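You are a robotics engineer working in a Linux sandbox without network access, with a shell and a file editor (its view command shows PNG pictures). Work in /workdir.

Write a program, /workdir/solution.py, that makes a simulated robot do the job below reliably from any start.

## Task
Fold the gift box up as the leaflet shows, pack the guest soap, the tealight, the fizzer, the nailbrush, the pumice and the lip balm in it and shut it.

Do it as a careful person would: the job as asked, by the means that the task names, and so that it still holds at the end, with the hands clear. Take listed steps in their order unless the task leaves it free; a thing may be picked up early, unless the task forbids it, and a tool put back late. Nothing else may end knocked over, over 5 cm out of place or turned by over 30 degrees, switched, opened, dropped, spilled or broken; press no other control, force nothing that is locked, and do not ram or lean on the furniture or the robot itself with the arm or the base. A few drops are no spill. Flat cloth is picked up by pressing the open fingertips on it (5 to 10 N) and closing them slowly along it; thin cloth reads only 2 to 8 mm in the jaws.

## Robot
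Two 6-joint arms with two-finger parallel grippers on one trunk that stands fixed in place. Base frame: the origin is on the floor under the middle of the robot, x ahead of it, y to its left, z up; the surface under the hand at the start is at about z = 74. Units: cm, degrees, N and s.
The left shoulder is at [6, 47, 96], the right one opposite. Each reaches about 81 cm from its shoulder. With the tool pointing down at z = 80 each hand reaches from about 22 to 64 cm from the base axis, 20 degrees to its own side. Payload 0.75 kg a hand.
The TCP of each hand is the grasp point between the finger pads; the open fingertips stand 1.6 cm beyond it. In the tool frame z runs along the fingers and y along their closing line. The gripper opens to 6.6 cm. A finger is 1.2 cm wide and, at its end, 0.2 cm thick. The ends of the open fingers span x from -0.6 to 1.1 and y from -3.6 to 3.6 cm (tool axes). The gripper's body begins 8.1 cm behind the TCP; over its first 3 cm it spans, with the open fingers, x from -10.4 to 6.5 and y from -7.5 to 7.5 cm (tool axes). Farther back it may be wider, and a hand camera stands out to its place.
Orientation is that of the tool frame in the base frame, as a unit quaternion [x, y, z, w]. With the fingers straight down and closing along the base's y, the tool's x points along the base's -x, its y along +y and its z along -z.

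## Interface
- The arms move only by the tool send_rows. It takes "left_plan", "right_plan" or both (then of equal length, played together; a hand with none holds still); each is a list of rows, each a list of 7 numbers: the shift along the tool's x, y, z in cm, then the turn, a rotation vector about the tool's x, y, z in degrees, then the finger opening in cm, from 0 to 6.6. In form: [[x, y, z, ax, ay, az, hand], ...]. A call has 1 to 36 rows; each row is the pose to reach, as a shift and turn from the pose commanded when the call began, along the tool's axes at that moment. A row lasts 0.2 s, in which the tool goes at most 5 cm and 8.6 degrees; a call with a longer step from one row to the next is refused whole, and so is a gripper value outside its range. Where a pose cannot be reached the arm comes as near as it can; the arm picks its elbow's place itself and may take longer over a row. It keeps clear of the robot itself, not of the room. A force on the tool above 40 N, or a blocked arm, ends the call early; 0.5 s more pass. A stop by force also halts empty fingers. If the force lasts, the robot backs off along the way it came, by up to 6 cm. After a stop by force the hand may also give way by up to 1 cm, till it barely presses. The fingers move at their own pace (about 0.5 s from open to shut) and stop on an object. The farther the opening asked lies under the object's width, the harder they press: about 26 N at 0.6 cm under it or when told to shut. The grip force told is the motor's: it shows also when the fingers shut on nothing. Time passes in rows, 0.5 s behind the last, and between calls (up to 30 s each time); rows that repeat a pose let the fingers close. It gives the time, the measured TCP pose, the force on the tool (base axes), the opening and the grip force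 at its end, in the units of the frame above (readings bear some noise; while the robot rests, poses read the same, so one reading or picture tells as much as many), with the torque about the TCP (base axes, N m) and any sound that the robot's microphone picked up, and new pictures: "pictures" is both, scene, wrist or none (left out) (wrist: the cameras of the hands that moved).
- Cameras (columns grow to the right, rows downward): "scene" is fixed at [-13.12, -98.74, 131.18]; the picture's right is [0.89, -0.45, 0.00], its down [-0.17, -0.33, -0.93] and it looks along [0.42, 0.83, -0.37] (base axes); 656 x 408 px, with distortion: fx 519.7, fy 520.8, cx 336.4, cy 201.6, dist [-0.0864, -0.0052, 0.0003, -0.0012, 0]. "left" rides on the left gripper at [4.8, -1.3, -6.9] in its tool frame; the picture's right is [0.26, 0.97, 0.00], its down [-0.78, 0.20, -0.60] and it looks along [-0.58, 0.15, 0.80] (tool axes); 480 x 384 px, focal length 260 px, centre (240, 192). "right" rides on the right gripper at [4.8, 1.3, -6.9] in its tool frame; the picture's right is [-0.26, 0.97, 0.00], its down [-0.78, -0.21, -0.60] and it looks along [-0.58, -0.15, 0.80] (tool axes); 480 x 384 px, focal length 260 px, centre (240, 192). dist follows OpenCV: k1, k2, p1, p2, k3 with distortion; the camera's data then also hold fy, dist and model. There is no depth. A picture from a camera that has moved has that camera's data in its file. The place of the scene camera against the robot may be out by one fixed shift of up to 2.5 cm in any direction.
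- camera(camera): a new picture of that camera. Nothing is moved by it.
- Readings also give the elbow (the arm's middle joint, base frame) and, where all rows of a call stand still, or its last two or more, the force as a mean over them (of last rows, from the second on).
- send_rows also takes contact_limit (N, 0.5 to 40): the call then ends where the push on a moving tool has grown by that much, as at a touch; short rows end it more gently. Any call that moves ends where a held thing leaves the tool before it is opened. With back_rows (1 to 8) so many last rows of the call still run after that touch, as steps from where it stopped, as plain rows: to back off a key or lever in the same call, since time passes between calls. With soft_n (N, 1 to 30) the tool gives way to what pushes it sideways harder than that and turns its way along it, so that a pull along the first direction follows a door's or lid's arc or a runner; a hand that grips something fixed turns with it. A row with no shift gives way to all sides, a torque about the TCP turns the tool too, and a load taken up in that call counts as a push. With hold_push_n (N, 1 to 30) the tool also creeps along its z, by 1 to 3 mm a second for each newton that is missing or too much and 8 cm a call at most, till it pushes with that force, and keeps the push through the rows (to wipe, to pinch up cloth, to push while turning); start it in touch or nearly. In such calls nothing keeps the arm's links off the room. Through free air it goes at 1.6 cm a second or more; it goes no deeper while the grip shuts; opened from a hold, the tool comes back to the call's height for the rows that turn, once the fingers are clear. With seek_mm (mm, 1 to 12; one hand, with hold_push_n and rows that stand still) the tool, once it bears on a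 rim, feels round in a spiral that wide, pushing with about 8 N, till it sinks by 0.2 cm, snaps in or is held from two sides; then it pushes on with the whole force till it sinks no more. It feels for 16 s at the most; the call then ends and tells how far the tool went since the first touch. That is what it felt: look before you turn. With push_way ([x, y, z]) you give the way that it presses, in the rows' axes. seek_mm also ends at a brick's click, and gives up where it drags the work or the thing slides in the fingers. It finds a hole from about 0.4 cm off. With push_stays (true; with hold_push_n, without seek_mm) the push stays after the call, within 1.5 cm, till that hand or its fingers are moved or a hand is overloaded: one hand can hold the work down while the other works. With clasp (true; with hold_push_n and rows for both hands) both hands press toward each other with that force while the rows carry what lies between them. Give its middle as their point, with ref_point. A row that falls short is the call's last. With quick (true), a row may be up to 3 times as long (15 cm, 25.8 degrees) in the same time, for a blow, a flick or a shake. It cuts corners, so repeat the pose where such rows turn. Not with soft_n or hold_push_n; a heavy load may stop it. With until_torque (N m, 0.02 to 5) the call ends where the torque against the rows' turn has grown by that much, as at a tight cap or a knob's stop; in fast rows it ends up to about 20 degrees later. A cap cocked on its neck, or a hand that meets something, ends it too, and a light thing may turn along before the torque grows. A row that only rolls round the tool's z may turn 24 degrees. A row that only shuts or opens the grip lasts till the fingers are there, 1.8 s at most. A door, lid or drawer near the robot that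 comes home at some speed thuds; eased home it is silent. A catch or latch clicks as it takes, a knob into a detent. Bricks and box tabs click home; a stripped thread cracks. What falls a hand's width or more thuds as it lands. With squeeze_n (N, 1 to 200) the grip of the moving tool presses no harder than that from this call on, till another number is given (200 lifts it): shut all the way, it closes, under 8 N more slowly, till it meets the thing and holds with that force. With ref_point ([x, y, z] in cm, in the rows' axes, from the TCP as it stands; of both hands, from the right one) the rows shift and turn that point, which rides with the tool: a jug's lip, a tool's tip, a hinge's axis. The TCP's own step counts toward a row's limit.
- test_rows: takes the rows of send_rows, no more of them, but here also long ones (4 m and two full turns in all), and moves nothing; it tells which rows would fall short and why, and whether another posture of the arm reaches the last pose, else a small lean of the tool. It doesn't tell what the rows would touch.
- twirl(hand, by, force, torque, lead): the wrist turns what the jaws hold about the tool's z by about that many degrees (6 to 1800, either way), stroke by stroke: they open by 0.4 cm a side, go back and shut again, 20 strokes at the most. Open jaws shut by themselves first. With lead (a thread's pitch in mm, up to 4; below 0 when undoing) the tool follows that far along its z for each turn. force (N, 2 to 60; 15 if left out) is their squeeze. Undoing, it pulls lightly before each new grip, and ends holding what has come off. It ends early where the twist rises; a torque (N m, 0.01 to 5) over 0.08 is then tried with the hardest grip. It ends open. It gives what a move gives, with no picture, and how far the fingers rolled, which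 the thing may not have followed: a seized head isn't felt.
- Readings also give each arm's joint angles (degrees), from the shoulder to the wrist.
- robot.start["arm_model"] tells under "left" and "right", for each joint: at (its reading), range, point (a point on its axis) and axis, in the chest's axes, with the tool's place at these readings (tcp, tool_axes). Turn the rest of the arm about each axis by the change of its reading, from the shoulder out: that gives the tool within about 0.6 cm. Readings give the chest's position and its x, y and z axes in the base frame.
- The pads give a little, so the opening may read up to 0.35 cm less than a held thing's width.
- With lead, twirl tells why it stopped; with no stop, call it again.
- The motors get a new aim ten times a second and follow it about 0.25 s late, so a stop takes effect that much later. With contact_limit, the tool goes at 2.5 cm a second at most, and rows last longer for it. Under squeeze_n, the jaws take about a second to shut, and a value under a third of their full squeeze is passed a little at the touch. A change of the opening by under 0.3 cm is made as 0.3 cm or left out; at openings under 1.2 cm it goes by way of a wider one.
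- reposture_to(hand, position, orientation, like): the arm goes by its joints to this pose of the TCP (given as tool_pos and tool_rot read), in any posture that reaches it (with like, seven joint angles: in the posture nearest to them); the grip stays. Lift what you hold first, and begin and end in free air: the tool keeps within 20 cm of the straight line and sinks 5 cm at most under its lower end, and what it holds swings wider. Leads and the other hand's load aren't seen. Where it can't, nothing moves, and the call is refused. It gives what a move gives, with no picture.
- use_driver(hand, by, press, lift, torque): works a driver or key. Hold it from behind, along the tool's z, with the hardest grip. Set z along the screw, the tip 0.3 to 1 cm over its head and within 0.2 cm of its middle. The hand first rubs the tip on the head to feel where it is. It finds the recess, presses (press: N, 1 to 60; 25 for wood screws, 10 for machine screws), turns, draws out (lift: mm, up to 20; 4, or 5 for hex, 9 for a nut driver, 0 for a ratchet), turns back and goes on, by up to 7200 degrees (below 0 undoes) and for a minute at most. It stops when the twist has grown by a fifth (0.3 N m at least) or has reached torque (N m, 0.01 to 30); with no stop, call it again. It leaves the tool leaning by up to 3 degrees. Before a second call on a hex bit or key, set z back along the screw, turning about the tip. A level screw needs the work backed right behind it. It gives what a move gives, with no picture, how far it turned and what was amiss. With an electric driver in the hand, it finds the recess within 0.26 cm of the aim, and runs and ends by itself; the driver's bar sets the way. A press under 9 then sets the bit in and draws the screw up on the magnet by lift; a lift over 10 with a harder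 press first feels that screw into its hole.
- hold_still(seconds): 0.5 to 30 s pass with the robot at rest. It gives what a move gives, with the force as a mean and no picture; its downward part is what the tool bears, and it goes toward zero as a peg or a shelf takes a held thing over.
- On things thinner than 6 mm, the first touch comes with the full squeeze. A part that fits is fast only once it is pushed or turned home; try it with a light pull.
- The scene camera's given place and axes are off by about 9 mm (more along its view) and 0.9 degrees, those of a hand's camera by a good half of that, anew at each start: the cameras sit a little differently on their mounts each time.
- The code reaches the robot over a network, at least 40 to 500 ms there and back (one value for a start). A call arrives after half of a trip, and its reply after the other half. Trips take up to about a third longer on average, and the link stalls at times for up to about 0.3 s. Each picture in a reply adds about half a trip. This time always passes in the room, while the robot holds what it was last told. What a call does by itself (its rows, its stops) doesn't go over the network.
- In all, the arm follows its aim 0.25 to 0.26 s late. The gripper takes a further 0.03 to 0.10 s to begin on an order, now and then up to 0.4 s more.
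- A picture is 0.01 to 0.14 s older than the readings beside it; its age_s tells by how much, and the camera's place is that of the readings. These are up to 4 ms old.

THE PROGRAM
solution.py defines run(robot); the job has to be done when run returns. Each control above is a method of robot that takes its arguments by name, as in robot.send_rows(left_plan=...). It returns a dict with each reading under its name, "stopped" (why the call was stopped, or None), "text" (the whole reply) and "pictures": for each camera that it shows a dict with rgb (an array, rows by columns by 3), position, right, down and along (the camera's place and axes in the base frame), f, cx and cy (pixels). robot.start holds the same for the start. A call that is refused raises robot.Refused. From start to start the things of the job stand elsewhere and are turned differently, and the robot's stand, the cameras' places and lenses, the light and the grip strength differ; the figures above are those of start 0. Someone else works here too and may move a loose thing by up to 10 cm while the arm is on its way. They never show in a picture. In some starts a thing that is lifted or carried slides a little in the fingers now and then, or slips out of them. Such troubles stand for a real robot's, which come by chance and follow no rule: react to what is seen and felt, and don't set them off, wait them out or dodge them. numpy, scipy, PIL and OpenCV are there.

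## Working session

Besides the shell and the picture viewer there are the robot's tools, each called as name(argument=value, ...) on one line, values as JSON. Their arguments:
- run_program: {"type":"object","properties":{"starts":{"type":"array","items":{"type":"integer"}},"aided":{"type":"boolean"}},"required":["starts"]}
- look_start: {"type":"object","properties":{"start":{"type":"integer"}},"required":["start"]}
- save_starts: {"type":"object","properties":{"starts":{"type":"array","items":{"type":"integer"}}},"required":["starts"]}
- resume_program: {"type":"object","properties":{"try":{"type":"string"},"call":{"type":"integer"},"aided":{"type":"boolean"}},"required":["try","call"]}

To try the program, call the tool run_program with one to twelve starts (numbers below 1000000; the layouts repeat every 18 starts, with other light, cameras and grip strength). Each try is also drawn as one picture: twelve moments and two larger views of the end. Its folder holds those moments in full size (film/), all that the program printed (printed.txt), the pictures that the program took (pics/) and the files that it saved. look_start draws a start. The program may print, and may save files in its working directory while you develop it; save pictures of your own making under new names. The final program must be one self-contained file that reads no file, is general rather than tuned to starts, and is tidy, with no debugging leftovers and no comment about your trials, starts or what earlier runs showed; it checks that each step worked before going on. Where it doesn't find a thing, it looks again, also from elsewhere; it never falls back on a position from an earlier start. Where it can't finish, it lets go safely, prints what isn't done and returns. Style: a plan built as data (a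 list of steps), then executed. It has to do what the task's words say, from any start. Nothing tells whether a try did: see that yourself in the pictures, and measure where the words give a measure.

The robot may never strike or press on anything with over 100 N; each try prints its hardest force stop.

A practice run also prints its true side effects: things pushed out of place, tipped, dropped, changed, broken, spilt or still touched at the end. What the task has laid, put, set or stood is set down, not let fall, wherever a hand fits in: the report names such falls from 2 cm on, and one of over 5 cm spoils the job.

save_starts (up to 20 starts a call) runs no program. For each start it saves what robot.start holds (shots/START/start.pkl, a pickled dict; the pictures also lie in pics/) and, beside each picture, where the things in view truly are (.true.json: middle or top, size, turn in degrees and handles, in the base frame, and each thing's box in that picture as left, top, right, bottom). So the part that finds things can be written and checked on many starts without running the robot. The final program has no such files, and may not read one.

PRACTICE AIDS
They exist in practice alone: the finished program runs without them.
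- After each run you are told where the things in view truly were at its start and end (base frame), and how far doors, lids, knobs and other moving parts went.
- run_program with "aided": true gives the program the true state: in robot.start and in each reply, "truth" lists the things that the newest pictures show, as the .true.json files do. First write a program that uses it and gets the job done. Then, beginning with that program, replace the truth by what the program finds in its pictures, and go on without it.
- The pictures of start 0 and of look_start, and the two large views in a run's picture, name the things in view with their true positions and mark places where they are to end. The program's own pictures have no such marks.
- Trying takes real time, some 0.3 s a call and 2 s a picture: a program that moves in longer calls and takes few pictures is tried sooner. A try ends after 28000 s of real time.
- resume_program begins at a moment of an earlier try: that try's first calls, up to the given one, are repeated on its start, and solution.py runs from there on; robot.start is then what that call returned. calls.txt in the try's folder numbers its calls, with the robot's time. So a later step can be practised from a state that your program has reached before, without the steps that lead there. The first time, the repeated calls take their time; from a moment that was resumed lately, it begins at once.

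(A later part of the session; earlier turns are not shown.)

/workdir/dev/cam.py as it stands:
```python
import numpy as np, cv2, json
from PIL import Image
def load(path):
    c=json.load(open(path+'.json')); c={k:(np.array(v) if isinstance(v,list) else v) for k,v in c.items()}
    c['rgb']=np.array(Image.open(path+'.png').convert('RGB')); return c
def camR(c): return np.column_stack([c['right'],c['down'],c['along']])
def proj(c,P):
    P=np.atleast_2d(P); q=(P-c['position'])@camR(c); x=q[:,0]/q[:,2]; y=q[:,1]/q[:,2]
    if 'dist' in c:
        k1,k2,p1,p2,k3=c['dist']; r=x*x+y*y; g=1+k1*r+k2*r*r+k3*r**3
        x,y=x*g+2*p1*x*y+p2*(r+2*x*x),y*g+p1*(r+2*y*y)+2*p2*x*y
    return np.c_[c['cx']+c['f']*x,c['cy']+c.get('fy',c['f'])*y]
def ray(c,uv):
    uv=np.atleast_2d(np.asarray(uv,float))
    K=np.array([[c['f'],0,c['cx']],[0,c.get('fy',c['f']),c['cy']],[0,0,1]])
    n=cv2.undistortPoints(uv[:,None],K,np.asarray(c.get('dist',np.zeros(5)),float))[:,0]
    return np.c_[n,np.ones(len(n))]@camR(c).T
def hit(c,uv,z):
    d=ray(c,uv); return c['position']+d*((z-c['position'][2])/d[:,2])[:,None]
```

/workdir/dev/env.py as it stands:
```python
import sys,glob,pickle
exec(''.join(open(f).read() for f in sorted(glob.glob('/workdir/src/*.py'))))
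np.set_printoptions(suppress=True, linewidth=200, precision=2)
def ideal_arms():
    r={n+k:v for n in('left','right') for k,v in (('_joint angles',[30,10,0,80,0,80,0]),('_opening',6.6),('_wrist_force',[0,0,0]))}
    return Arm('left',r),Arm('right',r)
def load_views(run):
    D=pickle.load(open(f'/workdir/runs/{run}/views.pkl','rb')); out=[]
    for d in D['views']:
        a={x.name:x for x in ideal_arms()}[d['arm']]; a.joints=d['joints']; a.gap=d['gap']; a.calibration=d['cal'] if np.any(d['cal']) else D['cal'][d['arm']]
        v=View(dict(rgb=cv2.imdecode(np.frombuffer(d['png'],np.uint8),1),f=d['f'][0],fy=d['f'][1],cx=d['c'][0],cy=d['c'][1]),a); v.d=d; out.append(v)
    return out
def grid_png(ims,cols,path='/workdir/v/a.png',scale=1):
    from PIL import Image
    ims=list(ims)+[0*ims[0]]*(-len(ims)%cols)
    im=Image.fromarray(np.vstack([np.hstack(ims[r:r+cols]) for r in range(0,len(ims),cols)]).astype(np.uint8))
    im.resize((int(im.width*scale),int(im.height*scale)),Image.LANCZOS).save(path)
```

```bash
cd /workdir; ls v | head -100; ls dev; cat dev/build.py; cat runs/071_start92/log.txt | grep -v "^ *$" | head -150
```

```text
a.png
b.png
calib2.pkl
dry_all.txt
scenes0.png
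scenes1.png
aa.py
bd.py
bot1.py
build.py
calls.py
cam.py
cb.py
ck.py
crop.py
dry.py
ed.py
env.py
feas.pkl
flatfit.py
fr.py
fr2.py
fw.py
harness.py
harness_old.py
hf.py
inb.py
kin.py
layouts.pkl
layouts.py
lg.py
lg.sh
lib0.py
moment.py
mont.py
ov.py
packed.py
pat.py
pp.py
pr.py
rect.py
sd.py
slot.py
sp.sh
t1.py
t10.py
t11.py
t12.py
t13.py
t14.py
t2.py
t20.py
t21.py
t22.py
t3.py
t30.py
t31.py
t32.py
t33.py
t34.py
t4.py
t5.py
t6.py
t7.py
t8.py
t9.py
tables.pkl
tables.py
trk.py
# usage: build.py "python settings or file" [run:checkpoint ...]
import sys,glob,base64,zlib,pickle,os
src=''.join(open(f).read() for f in sorted(glob.glob('/workdir/src/*.py')))
state=[]
for a in sys.argv[2:]:
    run,ck=a.split(':'); raw=open(f'/workdir/runs/{run}/ck_{ck}.pkl','rb').read(); state.append(base64.b64encode(zlib.compress(raw)).decode())
    print(run,'resume call',pickle.loads(raw)['n'])
extra=open(sys.argv[1]).read() if os.path.exists(sys.argv[1]) else sys.argv[1]
out=src+'\nSTATE=%r\n'%state+open('/workdir/dev/harness.py').read()+'\n'+extra+'\n'
compile(out,'solution.py','exec'); open('/workdir/solution.py','w').write(out)
209 504 == step 7 raise the back wall
210 506 spy FW=90 IW=98 LBE=84 LFE=90 LS=92 RFE=90 RS=92 WT=81 box [ 40.1  -0.4 179.4] l [-1.9 -2.   0.7] F[ 2. -4. 16.] r [-1.3 29.7 34.8] F[ 0. -1. -4.]
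211 508 spy RBE=89 box [ 40.   -0.3 179.4] l [-1.9 -2.   8.3] F[ 2. -0. -5.] r [-1.4 29.9 34.9] F[-1. -1. -4.]
212 514 spy  box [ 40.   -0.3 179.4] l [-0.   1.3  9.5] F[  9. -12.   0.] r [-1.4 29.9 35.1] F[-0. -2. -3.]
212 514 glance l #0 [np.float64(0.83)]  err [ 0.  -0.   0.2] |  BAD WT 90/81 IW 89/98
213 517 spy  box [ 40.   -0.3 179.4] l [-0.2 -2.1  1.1] F[-1.  0.  4.] r [-1.4 29.9 35.1] F[-1. -0. -3.]
214 519 spy  box [ 40.1  -0.4 179.4] l [-0.  -2.2  0.6] F[ 5. -7. 16.] r [-1.3 29.8 35.2] F[-2. -2. -2.]
215 520 spy  box [ 40.1  -0.4 179.4] l [-0.1 -2.2  0.6] F[-1. -2. 27.] r [-1.3 29.8 35.2] F[-1. -2. -2.]
216 521 spy  box [ 40.1  -0.4 179.4] l [-0.  -2.2  0.6] F[ 6. -7. 20.] r [-1.3 29.8 35.2] F[-1. -1. -2.]
217 524 spy  box [ 40.1  -0.4 179.4] l [ 0.  -2.2  0.5] F[ 2. -4. 22.] r [ 0.4 27.8  9.9] F[ 1. -1.  3.]
217 524 glance r #1 [np.float64(1.0)]  err [ 0.1 -0.1 -0.1] |  BAD WT 90/81 IW 89/98
217 524 prepared right q [ 24.  16. 110.  10.  54.  26.] hold [  51.   48.   83.   14.   34. -131.]
218 527 spy  box [ 40.1  -0.4 179.4] l [-0.1 -2.1  0.6] F[ 0. -2. 20.] r [ 0.3 28.   0.6] F[ 5.  3. 23.]
218 527    miss [0.34 0.12 0.29] F [ 5.  3. 23.]
219 529 spy  box [ 40.1  -0.4 179.4] l [-0.1 -2.1  0.6] F[-0. -3. 20.] r [ 0.4 28.1  0.6] F[ 6.  1. 19.]
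219 529    miss [0.35 0.17 0.  ] F [ 6.  1. 19.]
220 531 spy  box [ 40.1  -0.4 179.4] l [-0.1 -2.2  0.6] F[  4. -11.  20.] r [ 0.3 26.5  0.7] F[ 0.  9. -2.]
220 531    miss [ 0.3  -0.09  0.14] F [ 0.  9. -2.]
221 539 spy LF=1 box [ 40.1  -0.4 179.4] l [-0.1 -2.1  0.6] F[  3. -10.  20.] r [ 0.7 24.   9. ] F[-0.  1. -7.]
222 547 spy  box [ 40.1  -0.4 179.4] l [-0.1 -2.1  0.5] F[ 2. -8. 19.] r [ 0.9 19.8 16.4] F[ 1.  2. -4.]
223 550 spy  box [ 40.1  -0.4 179.4] l [-0.1 -2.1  0.6] F[ 1. -8. 19.] r [ 1.1 17.9 18.4] F[ 2.  3. -4.]
223 550    miss [ 0.95 -1.45  0.22] F [ 2.  3. -4.]
224 554 spy  box [ 40.1  -0.5 179.4] l [-0.1 -2.1  0.6] F[ 0. -3. 20.] r [ 0.1 27.8 10.5] F[6. 5. 1.]
225 557 spy  box [ 40.1  -0.5 179.4] l [-0.  -2.1  0.5] F[ 2. -4. 21.] r [ 4.8 18.  26.4] F[ 1.  0. -5.]
225 557 glance r* #2 [np.float64(0.94)] BW=-2~3 err [-0.1  0.2  0.1] |  BAD WT 90/81 IW 89/98
226 560 spy  box [ 40.1  -0.5 179.4] l [-0.1 -2.1  0.5] F[ 1. -3. 20.] r [ 0.2 27.9 10.1] F[-0. -0.  4.]
227 563 spy  box [ 40.1  -0.5 179.4] l [-0.1 -2.1  0.5] F[ 2. -3. 19.] r [ 0.3 27.8  0.6] F[ 1.  2. 18.]
227 563    miss [0.25 0.17 0.03] F [ 1.  2. 18.]
228 565 spy  box [ 40.1  -0.5 179.4] l [-0.1 -2.2  0.5] F[  3. -10.  21.] r [ 0.4 26.5  0.6] F[ 4. 12. -3.]
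228 565    miss [ 0.33  0.21 -0.02] F [ 4. 12. -3.]
229 573 spy lid=14 LF=3 box [ 40.2  -0.5 179.4] l [-0.  -2.1  0.6] F[ 3. -9. 21.] r [ 0.4 25.2  9. ] F[ 1.  7. -5.]
230 581 spy BW=25 LBE=85 LS=91 lid=23 box [ 40.2  -0.5 179.4] l [-0.1 -2.1  0.6] F[-1. -5. 18.] r [ 1.1 20.2 16.4] F[-0.  2. -6.]
231 584 spy BW=32 LBE=86 LS=90 box [ 40.2  -0.5 179.4] l [-0.1 -2.1  0.6] F[ 0. -6. 18.] r [ 1.2 18.4 18.5] F[-0.  2. -3.]
231 584    miss [ 0.88 -1.36  0.08] F [-0.  2. -3.]
232 588 spy BW=8 LBE=84 LF=1 box [ 40.2  -0.5 179.4] l [-0.  -2.1  0.6] F[ 1. -3. 18.] r [ 0.1 27.5 10.6] F[7. 4. 0.]
232 588 glance r #3 [np.float64(0.96)] BW=17~3 lid=-3~3 err [0.2 0.  0.1] |  BAD WT 90/81 IW 89/98 BW 17/8
233 590 spy lid=8 box [ 40.2  -0.5 179.4] l [-0.  -2.1  0.6] F[-0. -4. 18.] r [ 4.2 12.4 12.9] F[7. 4. 3.]
233 590 glance r* #4 [np.float64(0.89)] BW=11~2 err [-0.2  0.1 -0.1] |  BAD WT 90/81 IW 89/98 lid -3/8
233 590 ## Trying to raise the back wall: the back wall stays flat.
234 593 spy  box [ 40.2  -0.5 179.4] l [-0.5  0.8  4.6] F[ 3. -5. -2.] r [ 4.2 12.4 12.9] F[6. 3. 3.]
235 596 spy  box [ 40.2  -0.5 179.4] l [-0.5  1.   4.9] F[ 4. -6. -2.] r [-1.7 30.2 35. ] F[-3. -2.  0.]
236 599 spy  box [ 40.2  -0.5 179.4] l [ -0.8 -31.8  34.5] F[-8.  5.  4.] r [-1.7 30.2 35.1] F[-4. -2. -1.]
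237 601 spy  box [ 40.2  -0.5 179.4] l [ -0.7 -31.9  34.4] F[-6.  4.  4.] r [10.  10.  25.6] F[ 7.  8. -4.]
237 601 glance r* #5 [np.float64(0.79)]  err [-0.3 -0.2  0.1] |  BAD WT 90/81 lid 0/8
238 604 spy  box [ 40.2  -0.5 179.4] l [ -0.7 -31.9  34.4] F[-6.  4.  2.] r [-1.4 30.  34.8] F[-8. -3.  4.]
239 609 spy  box [ 40.2  -0.5 179.4] l [-2.8 -1.2  9.5] F[  7. -12.   1.] r [-1.3 30.1 34.8] F[-5. -2.  0.]
239 609 glance l #6 [np.float64(1.0)]  err [0.1 0.2 0.3] |  BAD WT 90/81 IW 89/98
240 612 spy  box [ 40.2  -0.5 179.4] l [-0.  -2.3  1.1] F[ 0. -0.  3.] r [-1.3 30.1 34.8] F[-4. -2.  1.]
241 614 spy  box [ 40.2  -0.5 179.4] l [-0.1 -2.2  0.7] F[ 3. -6. 19.] r [-1.3 30.1 34.8] F[-3. -2.  0.]
242 615 spy  box [ 40.2  -0.5 179.4] l [-0.2 -2.2  0.6] F[  6. -11.  28.] r [-1.3 30.1 34.8] F[-3. -2. -0.]
243 616 spy  box [ 40.2  -0.5 179.4] l [-0.1 -2.2  0.6] F[ 4. -4. 22.] r [-1.3 30.1 34.8] F[-2. -3.  0.]
244 619 spy  box [ 40.2  -0.5 179.4] l [-0.1 -2.1  0.6] F[ 4. -5. 20.] r [ 0.2 34.  10.5] F[-1. -1.  4.]
244 619 glance r #7 [np.float64(0.87)] lid=4~2 err [-0.1  0.1 -0.6] |  BAD WT 90/81 IW 89/98 LFE 82/90
244 619 prepared right q [ -9.  21. 122.  64.  67. -36.] hold [ 54.  48.  84.  -5.  31. 137.]
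245 627 spy BW=24 lid=64 LF=2 box [ 40.2  -0.5 179.4] l [-0.1 -2.1  0.6] F[ 3. -7. 20.] r [ 0.5 12.6 14. ] F[7. 5. 2.]
246 630 spy BW=30 lid=108 box [ 40.2  -0.5 179.4] l [-0.1 -2.1  0.6] F[  5. -12.  20.] r [0.8 4.9 9. ] F[7. 8. 4.]
247 636 spy BW=12 lid=51 LF=1 box [ 40.2  -0.6 179.4] l [-0.1 -2.2  0.7] F[ 1. -0. 23.] r [ 0.4 26.9 22.3] F[-0. -2. -6.]
248 639 spy  box [ 40.2  -0.6 179.4] l [-0.2 -2.2  0.6] F[ 3. -1. 22.] r [-0.5 14.5 17.2] F[ 8.  5. -1.]
248 639 glance r* #8 [np.float64(0.83)] BW=15~3 lid=0~4 err [-0.   0.2 -0.1] |  BAD WT 90/81 IW 89/98 LFE 82/90 lid 0/51
248 639 ## Trying to raise the back wall: the back wall sinks back.
249 642 spy  box [ 40.3  -0.6 179.4] l [0.7 0.5 4.7] F[-1. -2. -6.] r [-0.4 14.5 17.1] F[6. 4. 0.]
250 644 spy  box [ 40.3  -0.6 179.4] l [0.6 0.5 4.8] F[ 0. -2. -4.] r [-1.8 30.  35. ] F[-0. -0. -5.]
251 647 spy  box [ 40.3  -0.6 179.4] l [ -0.7 -31.1  34.6] F[-7.  4.  5.] r [-1.8 30.2 35.2] F[-3. -2. -3.]
252 650 spy  box [ 40.3  -0.6 179.4] l [ 1.9  1.3 30.1] F[ 10. -11.  -4.] r [-1.8 30.2 35.2] F[-2. -1. -2.]
252 650 glance l* #9 [np.float64(0.66)] lid=4~3 err [-0.2  0.2  0. ] |  BAD WT 90/81 IW 89/98 lid 4/51
253 653 spy  box [ 40.3  -0.6 179.4] l [-2.9 -1.6  9.4] F[-2.  1.  3.] r [-1.8 30.1 35.2] F[-3. -1. -1.]
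253 653 glance l #10 [np.float64(1.0)]  err [-0.   0.2  0.2] |  BAD WT 89/81 IW 89/98
254 656 spy  box [ 40.3  -0.6 179.4] l [ 0.1 -2.2  1.1] F[-2.  1.  4.] r [-1.8 30.1 35.3] F[-3. -2. -1.]
255 658 spy  box [ 40.3  -0.6 179.4] l [ 0.2 -2.2  0.6] F[ 6. -7. 19.] r [-1.8 30.2 35.3] F[-2. -2. -1.]
256 659 spy  box [ 40.3  -0.6 179.4] l [ 0.1 -2.1  0.6] F[ 5. -7. 27.] r [-1.8 30.2 35.3] F[-3. -2. -1.]
257 660 spy  box [ 40.3  -0.6 179.4] l [ 0.2 -2.1  0.6] F[  7. -10.  22.] r [-1.8 30.2 35.3] F[-2. -2.  0.]
258 664 spy  box [ 40.3  -0.6 179.4] l [ 0.1 -2.1  0.7] F[ 7. -9. 22.] r [ 0.2 32.9 13. ] F[-0. -1.  3.]
258 664 glance r #11 [np.float64(0.28)]  err [-0.   0.2  0.2] |  BAD WT 89/81 IW 89/98 lid 4/51
259 666 spy  box [ 40.3  -0.6 179.4] l [ 0.1 -2.1  0.6] F[ 5. -5. 23.] r [ 4.3 13.  25.6] F[10.  7. -2.]
259 666 glance r* #12 [np.float64(0.69)]  err [-0.2  0.1 -0.2] |  BAD WT 89/81 IW 89/98
260 668 spy  box [ 40.3  -0.7 179.4] l [ 0.1 -2.2  0.6] F[ 4. -6. 23.] r [ 0.1 32.9 13.3] F[-8.  1. -4.]
260 668 prepared right q [ -8.  17. 122.  64.  68. -50.] hold [ 55.  48.  84.  -5.  31. 137.]
261 676 spy BW=16 lid=73 box [ 40.4  -0.7 179.4] l [ 0.2 -2.2  0.6] F[ 0. -2. 19.] r [ 0.6 12.5 14.1] F[7. 5. 2.]
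262 680 spy BW=23 lid=113 box [ 40.4  -0.7 179.4] l [ 0.2 -2.1  0.6] F[ 4. -7. 19.] r [1.1 4.8 9.1] F[5. 5. 4.]
263 685 spy BW=12 lid=57 box [ 40.4  -0.7 179.4] l [ 0.2 -2.2  0.6] F[ 5. -7. 20.] r [ 0.5 26.8 22.1] F[-1. -1. -6.]
264 688 spy BW=15 lid=72 box [ 40.4  -0.7 179.4] l [ 0.2 -2.2  0.6] F[ 5. -6. 20.] r [-0.4 14.6 17.4] F[ 7.  5. -0.]
264 688 glance r* #13 [np.float64(0.19), np.float64(0.05)] BW=40~25 err [-0.3  0.2 -0.2] |  BAD WT 89/81 IW 89/98 BW 40/15 lid 5/72
265 691 spy BW=12 box [ 40.4  -0.7 179.4] l [ 0.1 -2.2  0.6] F[ 4. -5. 20.] r [ 0.5 22.8 29. ] F[-1. -1. -5.]
265 691 glance r* #14 [np.float64(0.67)] BW=45~2 lid=10~2 err [-0.1  0.1  0.1] |  BAD WT 89/81 IW 89/98 BW 45/12
265 691 == step 8 fold the far wing of the lid
266 692 spy lid=57 box [ 40.4  -0.7 179.4] l [ 0.1 -2.2  0.6] F[ 4. -7. 19.] r [-1.5 30.1 35. ] F[-1.  3. -5.]
267 695 spy lid=56 box [ 40.4  -0.7 179.4] l [ 0.2 -2.4  8.4] F[ 2.  0. -6.] r [-1.6 30.1 35.1] F[-4.  0. -3.]
267 695 shift [ 40.3  -0.6 179.5] -> [ 40.    7.5 170. ]
268 701 spy  box [ 40.4  -0.7 179.4] l [ 9.  -0.   9.4] F[ 1. -1. -5.] r [-1.5 30.  35.3] F[-2. -1. -1.]
268 701 glance l #15 [np.float64(0.65)] RS=91~2 BW=41~2 err [ 0.1  0.2 -0.2] |  BAD WT 89/81 IW 89/98 BW 41/12 lid 7/56
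269 702 spy  box [ 40.4  -0.7 179.4] l [ 9.2 -0.1  8. ] F[ 2. -4.  2.] r [-1.5 30.  35.3] F[-2.  0. -2.]
270 704 spy  box [ 40.4  -0.7 179.4] l [ 9.2 -0.   2.7] F[-2.  3.  3.] r [-1.5 30.  35.3] F[-3.  0. -2.]
271 705 spy  box [ 40.4  -0.7 179.4] l [ 9.2 -0.   2.7] F[-2.  5.  7.] r [-1.6 30.  35.3] F[-3. -1. -1.]
272 709 spy  box [ 40.2   7.4 170.4] l [ 9.3 -0.1  2.6] F[-8.  8. -5.] r [-7.8 37.4 35.4] F[-2. -1. -1.]
273 710 spy  box [ 40.2   7.4 169.4] l [ 9.3 -0.   2.6] F[-5.  7. -5.] r [-8.4 37.3 35.4] F[-2. -1. -1.]
274 712 spy  box [ 40.2   7.4 169.4] l [ 9.2 -0.   8.4] F[-0. -1. -6.] r [-8.4 37.3 35.4] F[-3. -1. -0.]
275 714 spy  box [ 40.2   7.4 169.4] l [ 9.2 -0.   8.4] F[ 1. -1. -5.] r [-6.2 13.7 24.8] F[ 5.  8. -1.]
275 714 glance r* #16 [np.float64(0.72)]  err [-0.2  0.3  0.7] |  BAD WT 89/81 IW 89/98 BW 38/12 lid 6/56
276 719 spy  box [ 40.2   7.4 169.4] l [ 9.  -0.   8.6] F[-1. -0. -4.] r [-8.6 36.9 35. ] F[-7. -5.  5.]
277 722 spy  box [ 40.2   7.4 169.4] l [ 3.2 14.  16.6] F[ 9. -7.  2.] r [-8.5 37.  34.9] F[-7. -4.  4.]
277 722 glance l #17 [np.float64(0.5)]  err [-0.2 -0.2  0.9] |  BAD WT 89/81 BW 39/12 lid 7/56
278 727 spy BW=10 LBE=83 lid=31 RBE=88 box [ 39.9   5.9 169.4] l [ 2.9 15.9  1.5] F[  9. -12.   4.] r [-8.5 35.5 34.9] F[-5. -4.  2.]
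279 729 spy  box [ 39.8   4.8 169.4] l [ 3.1 14.8  0.6] F[ 5. -7. 20.] r [-8.4 34.4 35. ] F[-5. -4.  2.]
280 731 spy  box [ 39.8   4.8 169.4] l [ 3.  14.8  0.5] F[ 6. -7. 28.] r [-8.4 34.4 34.9] F[-5. -3.  1.]
281 732 spy  box [ 39.8   4.8 169.4] l [ 3.1 14.8  0.5] F[ 3. -2. 22.] r [-8.4 34.4 34.9] F[-5. -3.  1.]
282 735 spy  box [ 39.8   4.8 169.4] l [ 3.  14.8  0.6] F[ 2. -2. 22.] r [-10.4  15.    6.6] F[-1. -1.  2.]
282 735 glance r #18 [np.float64(0.61)] BW=42~3 TIP err [-0.4 -0.2  0.8] |  BAD IW 89/98 LFE 82/90 BW 42/10 lid 9/31
282 735 prepared right q [ 25.  37.  95.  70.  44. -98.] hold [59. 58. 69. 27. 34. 32.]
283 738 spy  box [ 39.8   4.8 169.4] l [ 3.  14.8  0.6] F[ 4. -5. 23.] r [-10.5  15.4   0.9] F[16. 14. 19.]
283 738    miss [ 0.07 -0.03  0.31] F [16. 14. 19.]
284 740 spy  box [ 39.8   4.8 169.4] l [ 3.1 14.8  0.6] F[ 3. -4. 22.] r [-10.5  15.6   0.9] F[ 6.  7. 14.]
284 740    miss [ 0.03  0.13 -0.04] F [ 6.  7. 14.]
285 743 spy  box [ 39.8   4.8 169.4] l [ 3.1 14.7  0.5] F[11. -2. 23.] r [-9.2 15.4  0.9] F[-7.  4. -2.]
285 743    miss [-0.   -0.06  0.06] F [-6.  4. -2.]
286 747 spy LLW=12 box [ 39.8   4.8 169.4] l [ 3.  14.8  0.6] F[10. -1. 22.] r [-6.8 14.2  4.1] F[-6. -4. -5.]
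286 747    miss [ 2.03 -1.39  0.18] F [-6. -4. -5.]
287 751 spy  box [ 39.8   4.8 169.4] l [ 3.  14.8  0.6] F[  7. -10.  26.] r [-10.6  15.6   6.9] F[-8. -5. -6.]
287 751 glance r #19 [np.float64(0.61)] LW=5~5 TIP err [-0.3 -0.   1.2] |  BAD IW 89/98 LFE 82/90 BW 42/10 lid 9/31 LW 5/12
288 753 spy  box [ 39.8   4.8 169.4] l [ 3.  14.8  0.5] F[ 7. -9. 24.] r [-4.  22.7 20. ] F[-1. -2. -4.]
288 753 glance r* #20 [np.float64(0.76)] FW=81~2 BW=37~2 lid=14~2 LW=1~4 TIP err [-0.3 -0.3  0.7] |  BAD FW 81/90 WT 89/81 IW 89/98 BW 37/10 lid 14/31 LW 1/12
289 756 spy  box [ 39.8   4.8 169.4] l [ 3.  14.8  0.5] F[ 7. -8. 25.] r [-10.6  15.6   6.6] F[-2. -1.  4.]
290 758 spy  box [ 39.8   4.8 169.4] l [ 3.  14.8  0.5] F[ 6. -8. 24.] r [-10.6  15.6   0.9] F[ 7.  6. 13.]
290 758    miss [ 0.    0.13 -0.03] F [ 7.  6. 13.]
291 761 spy LLW=13 box [ 39.8   4.8 169.4] l [ 3.  14.8  0.5] F[10. -2. 23.] r [-9.1 15.1  1. ] F[-8.  5.  0.]
291 761    miss [ 0.21 -0.42  0.11] F [-8.  5.  0.]
292 766 spy LLW=50 box [ 39.8   4.8 169.4] l [ 3.1 14.7  0.5] F[ 9. -2. 24.] r [-7.9 14.8  3.8] F[-14.  -2.  -4.]
292 766    miss [ 0.94 -0.78  0.02] F [-14.  -2.  -4.]
293 769 spy LLW=23 box [ 39.8   4.8 169.4] l [ 3.  14.8  0.5] F[ 2. -5. 24.] r [-10.6  15.7   6.9] F[-8. -4. -5.]
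294 772 spy  box [ 39.8   4.8 169.4] l [ 3.  14.8  0.5] F[ 1. -4. 23.] r [-14.3  16.   14.4] F[10. 11.  1.]
294 772 glance r* #21 [np.float64(0.56)] LBE=87~2 BW=30~2 LW=19~3 TIP err [-0.6  0.5  1.7] |  BAD FW 81/90 WT 89/81 IW 89/98 BW 30/10 lid 12/31
295 775 spy  box [ 39.8   4.8 169.4] l [ 3.  14.8  0.5] F[ 1. -4. 23.] r [-10.4  15.4   6.6] F[-8. -7. -6.]
296 779 spy LLW=75 box [ 39.8   4.8 169.4] l [ 3.1 14.8  0.5] F[ 9. -7. 24.] r [-6.3 15.3  3.4] F[-10.  -2.  -6.]
297 781 spy LLW=92 box [ 39.8   4.8 169.4] l [ 3.1 14.8  0.5] F[ 4. -1. 23.] r [-5.3 15.2  3.4] F[-12.  -0.  -1.]
298 782 spy LLW=98 box [ 39.8   4.8 169.4] l [ 3.1 14.8  0.5] F[ 4.  1. 22.] r [-5.1 15.2  3.4] F[-12.  -0.  -1.]
298 782    miss [ 0.22 -0.32  0.3 ] F [-12.  -0.  -1.]
299 782 spy LLW=128 box [ 39.8   4.8 169.4] l [ 3.  14.8  0.5] F[ 5.  0. 23.] r [-4.  15.3  2.9] F[-9. -0. -2.]
299 782    miss [ 0.65 -0.3  -0.12] F [-9. -0. -2.]
300 784 spy LLW=154 box [ 39.8   4.8 169.4] l [ 3.1 14.8  0.5] F[ 0.  5. 23.] r [-2.5 14.9  2.6] F[-5. -2.  3.]
300 784    miss [ 1.39 -0.73 -0.23] F [-5. -2.  3.]
301 784 spy LLW=169 box [ 39.8   4.8 169.4] l [ 3.  14.8  0.6] F[-1.  1. 22.] r [-2.1 15.   1.9] F[-1. -3.  6.]
301 784    miss [ 1.26 -0.71 -0.43] F [-1. -3.  6.]
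302 786 spy LLW=172 box [ 39.8   4.8 169.4] l [ 2.9 14.8  0.6] F[ 8. -9. 23.] r [-2.  15.1  1.6] F[ 4.  3. 15.]
302 786    miss [ 0.87 -0.61 -0.06] F [ 4.  3. 15.]
303 789 spy LLW=93 box [ 39.8   4.8 169.4] l [ 3.  14.8  0.5] F[ 2. -4. 24.] r [-6.6 15.5  7.9] F[-3. -3. -6.]
304 792 spy  box [ 39.8   4.8 169.4] l [ 3.  14.8  0.5] F[ 0. -5. 24.] r [-7.7 18.6 15.3] F[13. 14. -2.]
304 792 glance r* #22 [np.float64(0.53)] LW=93~2 TIP err [-0.3  0.6  0.8] |  BAD WT 89/81 IW 89/98 BW 29/10 lid 14/31
304 792 == step 9 fold the flap of the lid
307 802 glance l* #23 [np.float64(0.69)] BW=25~2 err [-0.1 -0.1 -0. ] |  BAD FW 82/90 WT 89/81 IW 89/98 LFE 82/90
308 807 glance l #24 [np.float64(0.79)] lid=17~2 err [-0.5  0.5  1.2] | BW=9 LLW=92 lid=41 BAD WT 89/81 IW 89/98 BW 27/9 lid 17/41
313 818 glance r #25 [np.float64(1.0)] BW=27~4 TIP err [-0.1 -0.3  0.3] | BW=10 lid=28 RS=91 BAD FW 82/90 WT 89/81 IW 89/98 BW 27/10 lid 17/28
```

```bash
cd /workdir; cat dev/harness.py; cat dev/rect.py; cat dev/dry.py; ls runs/068_start98 runs/068_start98/pics | head -60
```

```text
import pickle, base64, zlib, time, traceback, builtins
np.set_printoptions(suppress=True, linewidth=200, precision=2)
LOG=[]; VIEWS=[]; OFF=np.zeros(3); ASSIST=False; UNTIL=None; STEPS=None; BRIEF=[]; STEP=-1; SPY=()
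def note(*a): LOG.append('%d %.0f '%(REC.n,REC.t)+' '.join(map(str,a)))
def print(*a): note('##',*a); BRIEF.append('%d '%REC.n+' '.join(map(str,a)).replace('Trying to ','')[:110])
def tname(p): return p.replace(' wing',' lid wing').replace('flap','lid flap')
ab=lambda k:''.join(w[0] for w in k.split()).upper() if ' ' in k else k
class Rec:
    def __init__(s, robot, n0=0):
        s.robot=robot; s.start=robot.start; s.Refused=robot.Refused; s.log=[]; s.n=n0; s.truth={}; s.fresh={}; s.hands=None; s.t=0; s._old={}
        s.eat(robot.start)
    def eat(s, r):
        s.t=r.get('time',s.t)
        if r.get('truth') and r.get('pictures'):
            s.fresh={t['name'].replace('gift box ',''):t for t in r['truth']}; s.truth.update(s.fresh)
    def __getattr__(s, k):
        f=getattr(s.robot,k)
        def g(**kw):
            spy=k=='send_rows' and STEP in SPY
            if spy: kw['pictures']='both'
            try: r=f(**kw)
            except s.Refused as e: note('REFUSED',k,e); raise
            s.n+=1; s.eat(r)
            e=dict(n=s.n,call=k,kw=kw,reply={a:b for a,b in r.items() if a not in('pictures','truth')},pics=list(r.get('pictures',{})))
            if s.hands is not None: e['arms']={a.name:dict(aim=a.aim.copy(),cal=a.calibration.copy(),drag=a.drag.copy()) for a in s.hands.arms}
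            s.log.append(e)
            x=[l for l in r.get('text','').split('\n') if l and (not l.startswith(('left','right','time','chest','taken','stops so','stopped')) or 'reach' in l)]
            if r.get('stopped') or x: note('!!',(r.get('stopped') or '')[:90],x)
            if spy and s.hands is not None: note('spy',s.news(),s.where())
            return r
        return g
    def where(s):
        t=s.truth.get('gift box')
        if not t: return ''
        p=vec(*t['centre'][:2],t['yaw'])+OFF; R=rot_z(p[2])
        return 'box %s '%p.round(1)+' '.join('%s %s F%s'%(a.name[0],((a.pose(np.array(s.log[-1]['reply'][a.name+'_joint angles'])[[0,1,3,4,5,6]])[0]-vec(*p[:2],74))@R).round(1),(np.array(s.log[-1]['reply'][a.name+'_wrist_force'])@R).round()) for a in s.hands.arms)
    def news(s):
        now={ab(k):'%.0f'%(t['now']+0.01) for k,t in sorted(s.fresh.items()) if 'now' in t}
        out=' '.join('%s=%s'%(k,v) for k,v in now.items() if abs(float(s._old.get(k,0))-float(v))>0.9); s._old.update(now); return out
def true_box(b):
    t=REC.fresh.get('gift box'); place=vec(*t['centre'][:2],t['yaw'])+OFF if t else None
    return place,{p:REC.fresh[tname(p)]['now'] for p in PANELS if 'now' in REC.fresh.get(tname(p),{})}
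_view=Hands.view
def _logged(self,arm):
    v=_view(self,arm)
    VIEWS.append(dict(n=REC.n,arm=arm.name,joints=arm.joints.copy(),gap=arm.gap,cal=arm.calibration.copy(),png=cv2.imencode('.png',v.rgb)[1].tobytes(),f=v.focal,c=v.centre,truth=dict(REC.truth),fresh=list(REC.fresh),off=OFF.copy(),other=self.other(arm).joints.copy()))
    return v
Hands.view=_logged
_track=track; SHARES=[]
def track(*a):
    r=_track(*a); SHARES.append(round(r[2],2)); return r
_glance=Bench.glance
def glance(b,arm,search=False):
    before=b.box; doubts=dict(b.doubts); SHARES.clear(); ok=_glance(b,arm,search)
    VIEWS[-1].update(prior=(before.place,before.angles,doubts),post=(b.box.place,b.box.angles,dict(b.doubts)),search=search)
    place,ang=true_box(b); s='glance %s%s #%d %s'%(arm.name[0],'*'*search,len(VIEWS)-1,SHARES)
    s+=' '+' '.join('%s=%.0f~%.0f'%(ab(p),b.box.angles[p],b.doubts[p]) for p in PANELS if doubts[p]>4 or abs(b.box.angles[p]-before.angles[p])>3)
    if place is not None:
        if b.box.tip: place=place+vec(*(b.box.point(0,0)-b.box.carry('base')[0])[:2],0); s+=' TIP'
        e=wrap(b.box.place-place); bad={p:a for p,a in ang.items() if abs(a-b.box.angles[p])>5}
        s+=' err %s | %s'%(e.round(1),REC.news())
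        if bad: s+=' BAD '+' '.join('%s %.0f/%.0f'%(ab(p),b.box.angles[p],a) for p,a in bad.items())
        if ASSIST:
            if np.hypot(*e[:2])>0.7 or abs(e[2])>2.5: b.box=b.box.at(place); s+=' SETPLACE'
            bad|={p:a for p,a in ang.items() if b.doubts[p]>4.9}
            b.box=b.box.bent(bad); b.doubts|={p:2.0 for p in bad}; ok=True
    else: s+=' at %s'%b.box.place.round(1)
    note(s); return ok
Bench.glance=glance
_shift=Bench.shift
def shift(b,place): note('shift',b.box.place.round(1),'->',place.round(1)); _shift(b,place)
Bench.shift=shift
_prep=Bench.prepare
def prepare(b,make,liked):
    arm,T=_prep(b,make,liked); note('prepared',arm.name,'q',arm.aim.round(),'hold',b.holder[0].aim.round()); return arm,T
Bench.prepare=prepare
_miss=Bench.miss
def miss(b,arm,stroke,touch):
    m=_miss(b,arm,stroke,touch); note('   miss',(m@rot_z(b.box.place[2])).round(2),'F',(arm.force@rot_z(b.box.place[2])).round()); return m
Bench.miss=miss
_sight=sight_ware
def sight_ware(b,views,name,*a):
    r=_sight(b,views,name,*a); t=REC.fresh.get(name); VIEWS[-1]['ware']=name
    note('sight #%d'%(len(VIEWS)-1),name,r,b.wares.get(name),t and (vec(*t['centre'][:2],t['yaw'])+OFF).round(1)); return r
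_held=Haul.held_by
def held_by(h,arm): note('gap %.2f of %.1f'%(arm.gap,h.width)); return _held(h,arm)
Haul.held_by=held_by
def checkpoint(b,name,index):
    h=b.holder and (b.hands.arms.index(b.holder[0]),[(t.point,t.force,t.into,t.opening,t.pitch,t.box.tip) for t in b.holder[1].touches],tuple(b.holder[1][1:]),b.holder[2])
    st=dict(n=REC.n,arms=[dict(a.__dict__) for a in b.hands.arms],place=b.box.place,angles=b.box.angles,tip=b.box.tip,holder=h,depth=list(b.depth.values()),off=OFF.copy(),index=index,first=FIRST,
        rest={k:v for k,v in b.__dict__.items() if k not in('hands','box','holder','depth')})
    pickle.dump(st,open('ck_%s.pkl'%name,'wb'))
def begin(robot):
    global REC,FIRST
    sts=[pickle.loads(zlib.decompress(base64.b64decode(s))) for s in STATE]
    now=np.array([np.array(robot.start[n+'_joint angles'])[[0,1,3,4,5,6]] for n in('left','right')])
    st=min(sts,key=lambda s:np.abs(np.array([a['joints'] for a in s['arms']])-now).sum()) if sts and robot.start['time']>1 else None
    REC=Rec(robot,st['n'] if st else 0); hands=Hands(REC); REC.hands=hands; b=Bench(hands)
    if st:
        for a,d in zip(hands.arms,st['arms']): a.__dict__.update(d)
        b.__dict__.update(st['rest']); b.box=Box(st['place'],st['angles'],st.get('tip',0)); b.depth=dict(zip(hands.arms,st['depth'])); OFF[:]=st['off']; FIRST=st['first']
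        if st['holder']:
            i,t,rest,held=st['holder']; b.holder=hands.arms[i],Stroke([Touch(p,b.box.tipped(r[3] if r else 0),f,*r[:3]) for p,f,*r in t],*rest),held
    return b,st
def save(b):
    pickle.dump(REC.log,open('log.pkl','wb')); open('log.txt','w').write('\n'.join(LOG)+'\n')
    pickle.dump(dict(views=VIEWS,cal={a.name:a.calibration for a in b.hands.arms}),open('views.pkl','wb'))
    builtins.print('\n'.join(BRIEF[-5:]))
def run(robot):
    global FIRST,STEP
    t0=time.time(); b,st=begin(robot); k=-1
    try:
        if not st:
            if not attempt(b,Step('find',chart_table)): return
            FIRST=b.box.place; VIEWS[0]['place']=FIRST; g=REC.truth.get('gift box')
            if g: OFF[:]=wrap(FIRST-vec(*g['centre'][:2],g['yaw']))
            note('charted',FIRST,'off',OFF,'edge',b.edge,'leaflet',b.leaflet[0],{n[:3]:p.round(1).tolist() for n,p in b.wares.items()})
        plan=make_plan(Box(FIRST))
        for k in range(st['index'] if st else 0,min(st['index']+STEPS,len(plan)) if st and STEPS else UNTIL or len(plan)):
            STEP=k; checkpoint(b,str(k),k); note('== step',k,plan[k].what)
            if not attempt(b,plan[k],TRIES): break
        else: k+=1; checkpoint(b,str(k),k)
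        attempt(b,Step('clear',finish),1)
    except Exception: print(traceback.format_exc()[-700:]); BRIEF.append(LOG[-1][-400:])
    finally:
        BRIEF.append('reached step %d, call %d, t %.0f, real %.0f'%(k,REC.n,REC.t,time.time()-t0)); save(b)
TRIES=9
import sys; sys.path.insert(0,'dev')
from cam import *; from kin import *
def rect(c,c0,yaw,S=30,x0=-16,x1=16,y0=-20,y1=32,z=74.28):
    xs=np.arange(x0,x1,1/S); ys=np.arange(y1,y0,-1/S); X,Y=np.meshgrid(xs,ys)
    P=np.c_[X.ravel(),Y.ravel(),0*X.ravel()]@Rz(yaw).T+[c0[0],c0[1],z]
    uv=proj(c,P).astype(np.float32).reshape(*X.shape,2)-0.5
    return cv2.remap(c['rgb'],uv[...,0],uv[...,1],cv2.INTER_CUBIC)
def grid(im,S,x0,y1,x1,y0):
    for x in range(x0,x1):
        if x%2==0: cv2.line(im,((x-x0)*S,0),((x-x0)*S,8),(255,0,0),1); cv2.putText(im,str(x),((x-x0)*S-5,20),0,0.35,(255,0,0))
    for y in range(y0,y1):
        if y%2==0: cv2.line(im,(0,(y1-y)*S),(8,(y1-y)*S),(255,0,0),1); cv2.putText(im,str(y),(10,(y1-y)*S+4),0,0.35,(255,0,0))
if __name__=='__main__':
    ims=[]
    for f in ['003_start0/pics/026_left','003_start0/pics/038_right','002_start0/pics/002_right']:
        im=rect(load('runs/'+f),(42.5,11.0),179.2,S=20); grid(im,20,-16,32,16,-20); ims.append(im)
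    Image.fromarray(np.hstack(ims)).save('v/a.png')
# dry run of the plan on an ideal robot with the true layouts; perception is replaced by expectation
import os
os.environ['OMP_NUM_THREADS']=os.environ['OPENBLAS_NUM_THREADS']='1'
exec(open('/workdir/dev/env.py').read())
import io,contextlib,traceback,time
from multiprocessing import Pool
LAY=pickle.load(open('/workdir/dev/layouts.pkl','rb')); TAB=pickle.load(open('/workdir/dev/tables.pkl','rb'))
class Fake:
    class Refused(Exception): pass
    def __init__(s): s.hands=None; s.rows=0; s.pics=0; s.start=s.reply(); s.item=0
    def reply(s,**k):
        r={'stopped':None,'text':'heard: click, click','time':s.rows*0.2,'pictures':{}}
        for i,n in enumerate(('left','right')):
            a=s.hands.arms[i] if s.hands else None
            r[n+'_joint angles']=np.insert(a.aim if a else vec(30,10,80,0,80,0),2,0); r[n+'_opening']=max(a.opening,s.item) if a else 6.6; r[n+'_wrist_force']=[0,0,0]
        return r
    def send_rows(s,**k):
        s.rows+=len(k.get('left_plan') or k['right_plan'])+4
        return s.reply()
    def __getattr__(s,k): return s.reply
CW=carry_ware
def one(k):
    t0=time.time(); f=Fake(); hands=Hands(f); f.hands=hands; b=Bench(hands); T=LAY[k]; g=T['gift box']; out=[]
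    b.box=Box((*g['centre'][:2],g['yaw'])); b.edge,lf=TAB[k]; ax=lf[1]@rot_y(30); b.leaflet=((lf[0]-10*lf[1][:,0])*(1,1,0)+74*UP+ax@(9,0,16),ax,vec(9.3,21.6,17))
    b.wares={n:vec(*T[n]['centre'][:2],0 if WARES[n].round else T[n]['yaw']) if n in T else vec(50,-42,10) for n in WARES}
    def view(arm): f.pics+=1
    hands.view=view
    def glance(arm,search=False):
        f.pics+=1; a=b.box.angles; new={}
        for n,d in b.doubts.items():
            if d>0 and a[n]>60: new[n]=70 if n=='flap' and a[n]<80 else max(a[n],96) if 'wing' in n else max(a[n],89)
            if d>0 and 0<a[n]<12 and n not in('lid','back wall'): new[n]=12 if n!='front wall' else 8
            if n=='flap' and d>50: new[n]=70
        if b.doubts['wall top']>50: new|=rolled(89,179)
        if b.doubts['back wall']>20: new|={'back wall':16} if a['back wall']<20 else {'back wall':40,'lid':11}
        b.box=b.box.bent(new); b.doubts={n:min(d,2.0) for n,d in b.doubts.items()}; return True
    b.glance=glance
    b.miss=lambda *a:np.zeros(3)
    globals()['sight_ware']=lambda *a:True; globals()['covered']=lambda *a:1
    cw=CW
    def carry(bench,h):
        f.item=h.width
        if not h.boxed: out.append('fetch%s %.2f'%(h.skew,share_haul(bench,bench.box,h)[0]))
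        return cw(bench,h)
    globals()['carry_ware']=carry
    sh=b.shift
    def shift(p): out.append('->(%.0f,%.0f,%.0f)'%(p[0],p[1],p[2]%360)); sh(p)
    b.shift=shift
    st=b.settle
    def settle(w,l): st(w,l); out.append('%.2f'%w(b.box))
    b.settle=settle
    buf=io.StringIO()
    try:
        with contextlib.redirect_stdout(buf):
            for s in make_plan(b.box):
                n=s.arguments[0]; out.append('|'+(''.join(w[0] for w in n.split()) if isinstance(n,str) else s.what.split()[0]))
                f.item=WARES[n].size[1] if s.action is pack else 0
                if s.action is raise_back and not os.environ.get('ALL'): out[:]=[]
                if s.action is pack and os.environ.get('SHORT'): break
                if not attempt(b,s,1):
                    out.append('FAIL '+buf.getvalue().strip().split(': ',1)[-1][-70:]); buf.truncate(0); buf.seek(0)
                    if s.action is not pack: break
    except Exception: out.append(traceback.format_exc()[-600:])
    return '%d (%.0f,%.0f,%.0f) e%.0f %s  T%.0f P%d cpu%.0f'%(k,*g['centre'][:2],g['yaw']%360,b.edge,' '.join(out).replace(' |','|'),f.rows*0.2,f.pics,time.time()-t0)
if __name__=='__main__':
    with Pool(2) as p:
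        for r in p.imap(one,[int(a) for a in sys.argv[1:]] or range(18)): print(r,flush=True)
runs/068_start98:
calls.txt
film
film.png
pics
printed.txt
solution.py

runs/068_start98/pics:
000_left.json
000_left.png
000_right.json
000_right.png
000_scene.json
000_scene.png
003_left.json
003_left.png
003_right.json
003_right.png
005_left.json
005_left.png
005_right.json
005_right.png
006_left.json
006_left.png
006_right.json
006_right.png
008_left.json
008_left.png
008_right.json
008_right.png
010_left.json
010_left.png
010_right.json
010_right.png
011_left.json
011_left.png
011_right.json
011_right.png
013_left.json
013_left.png
013_right.json
013_right.png
017_left.json
017_left.png
019_left.json
019_left.png
020_left.json
020_left.png
023_right.json
023_right.png
024_right.json
024_right.png
026_right.json
026_right.png
028_right.json
028_right.png
038_right.json
038_right.png
039_right.json
```

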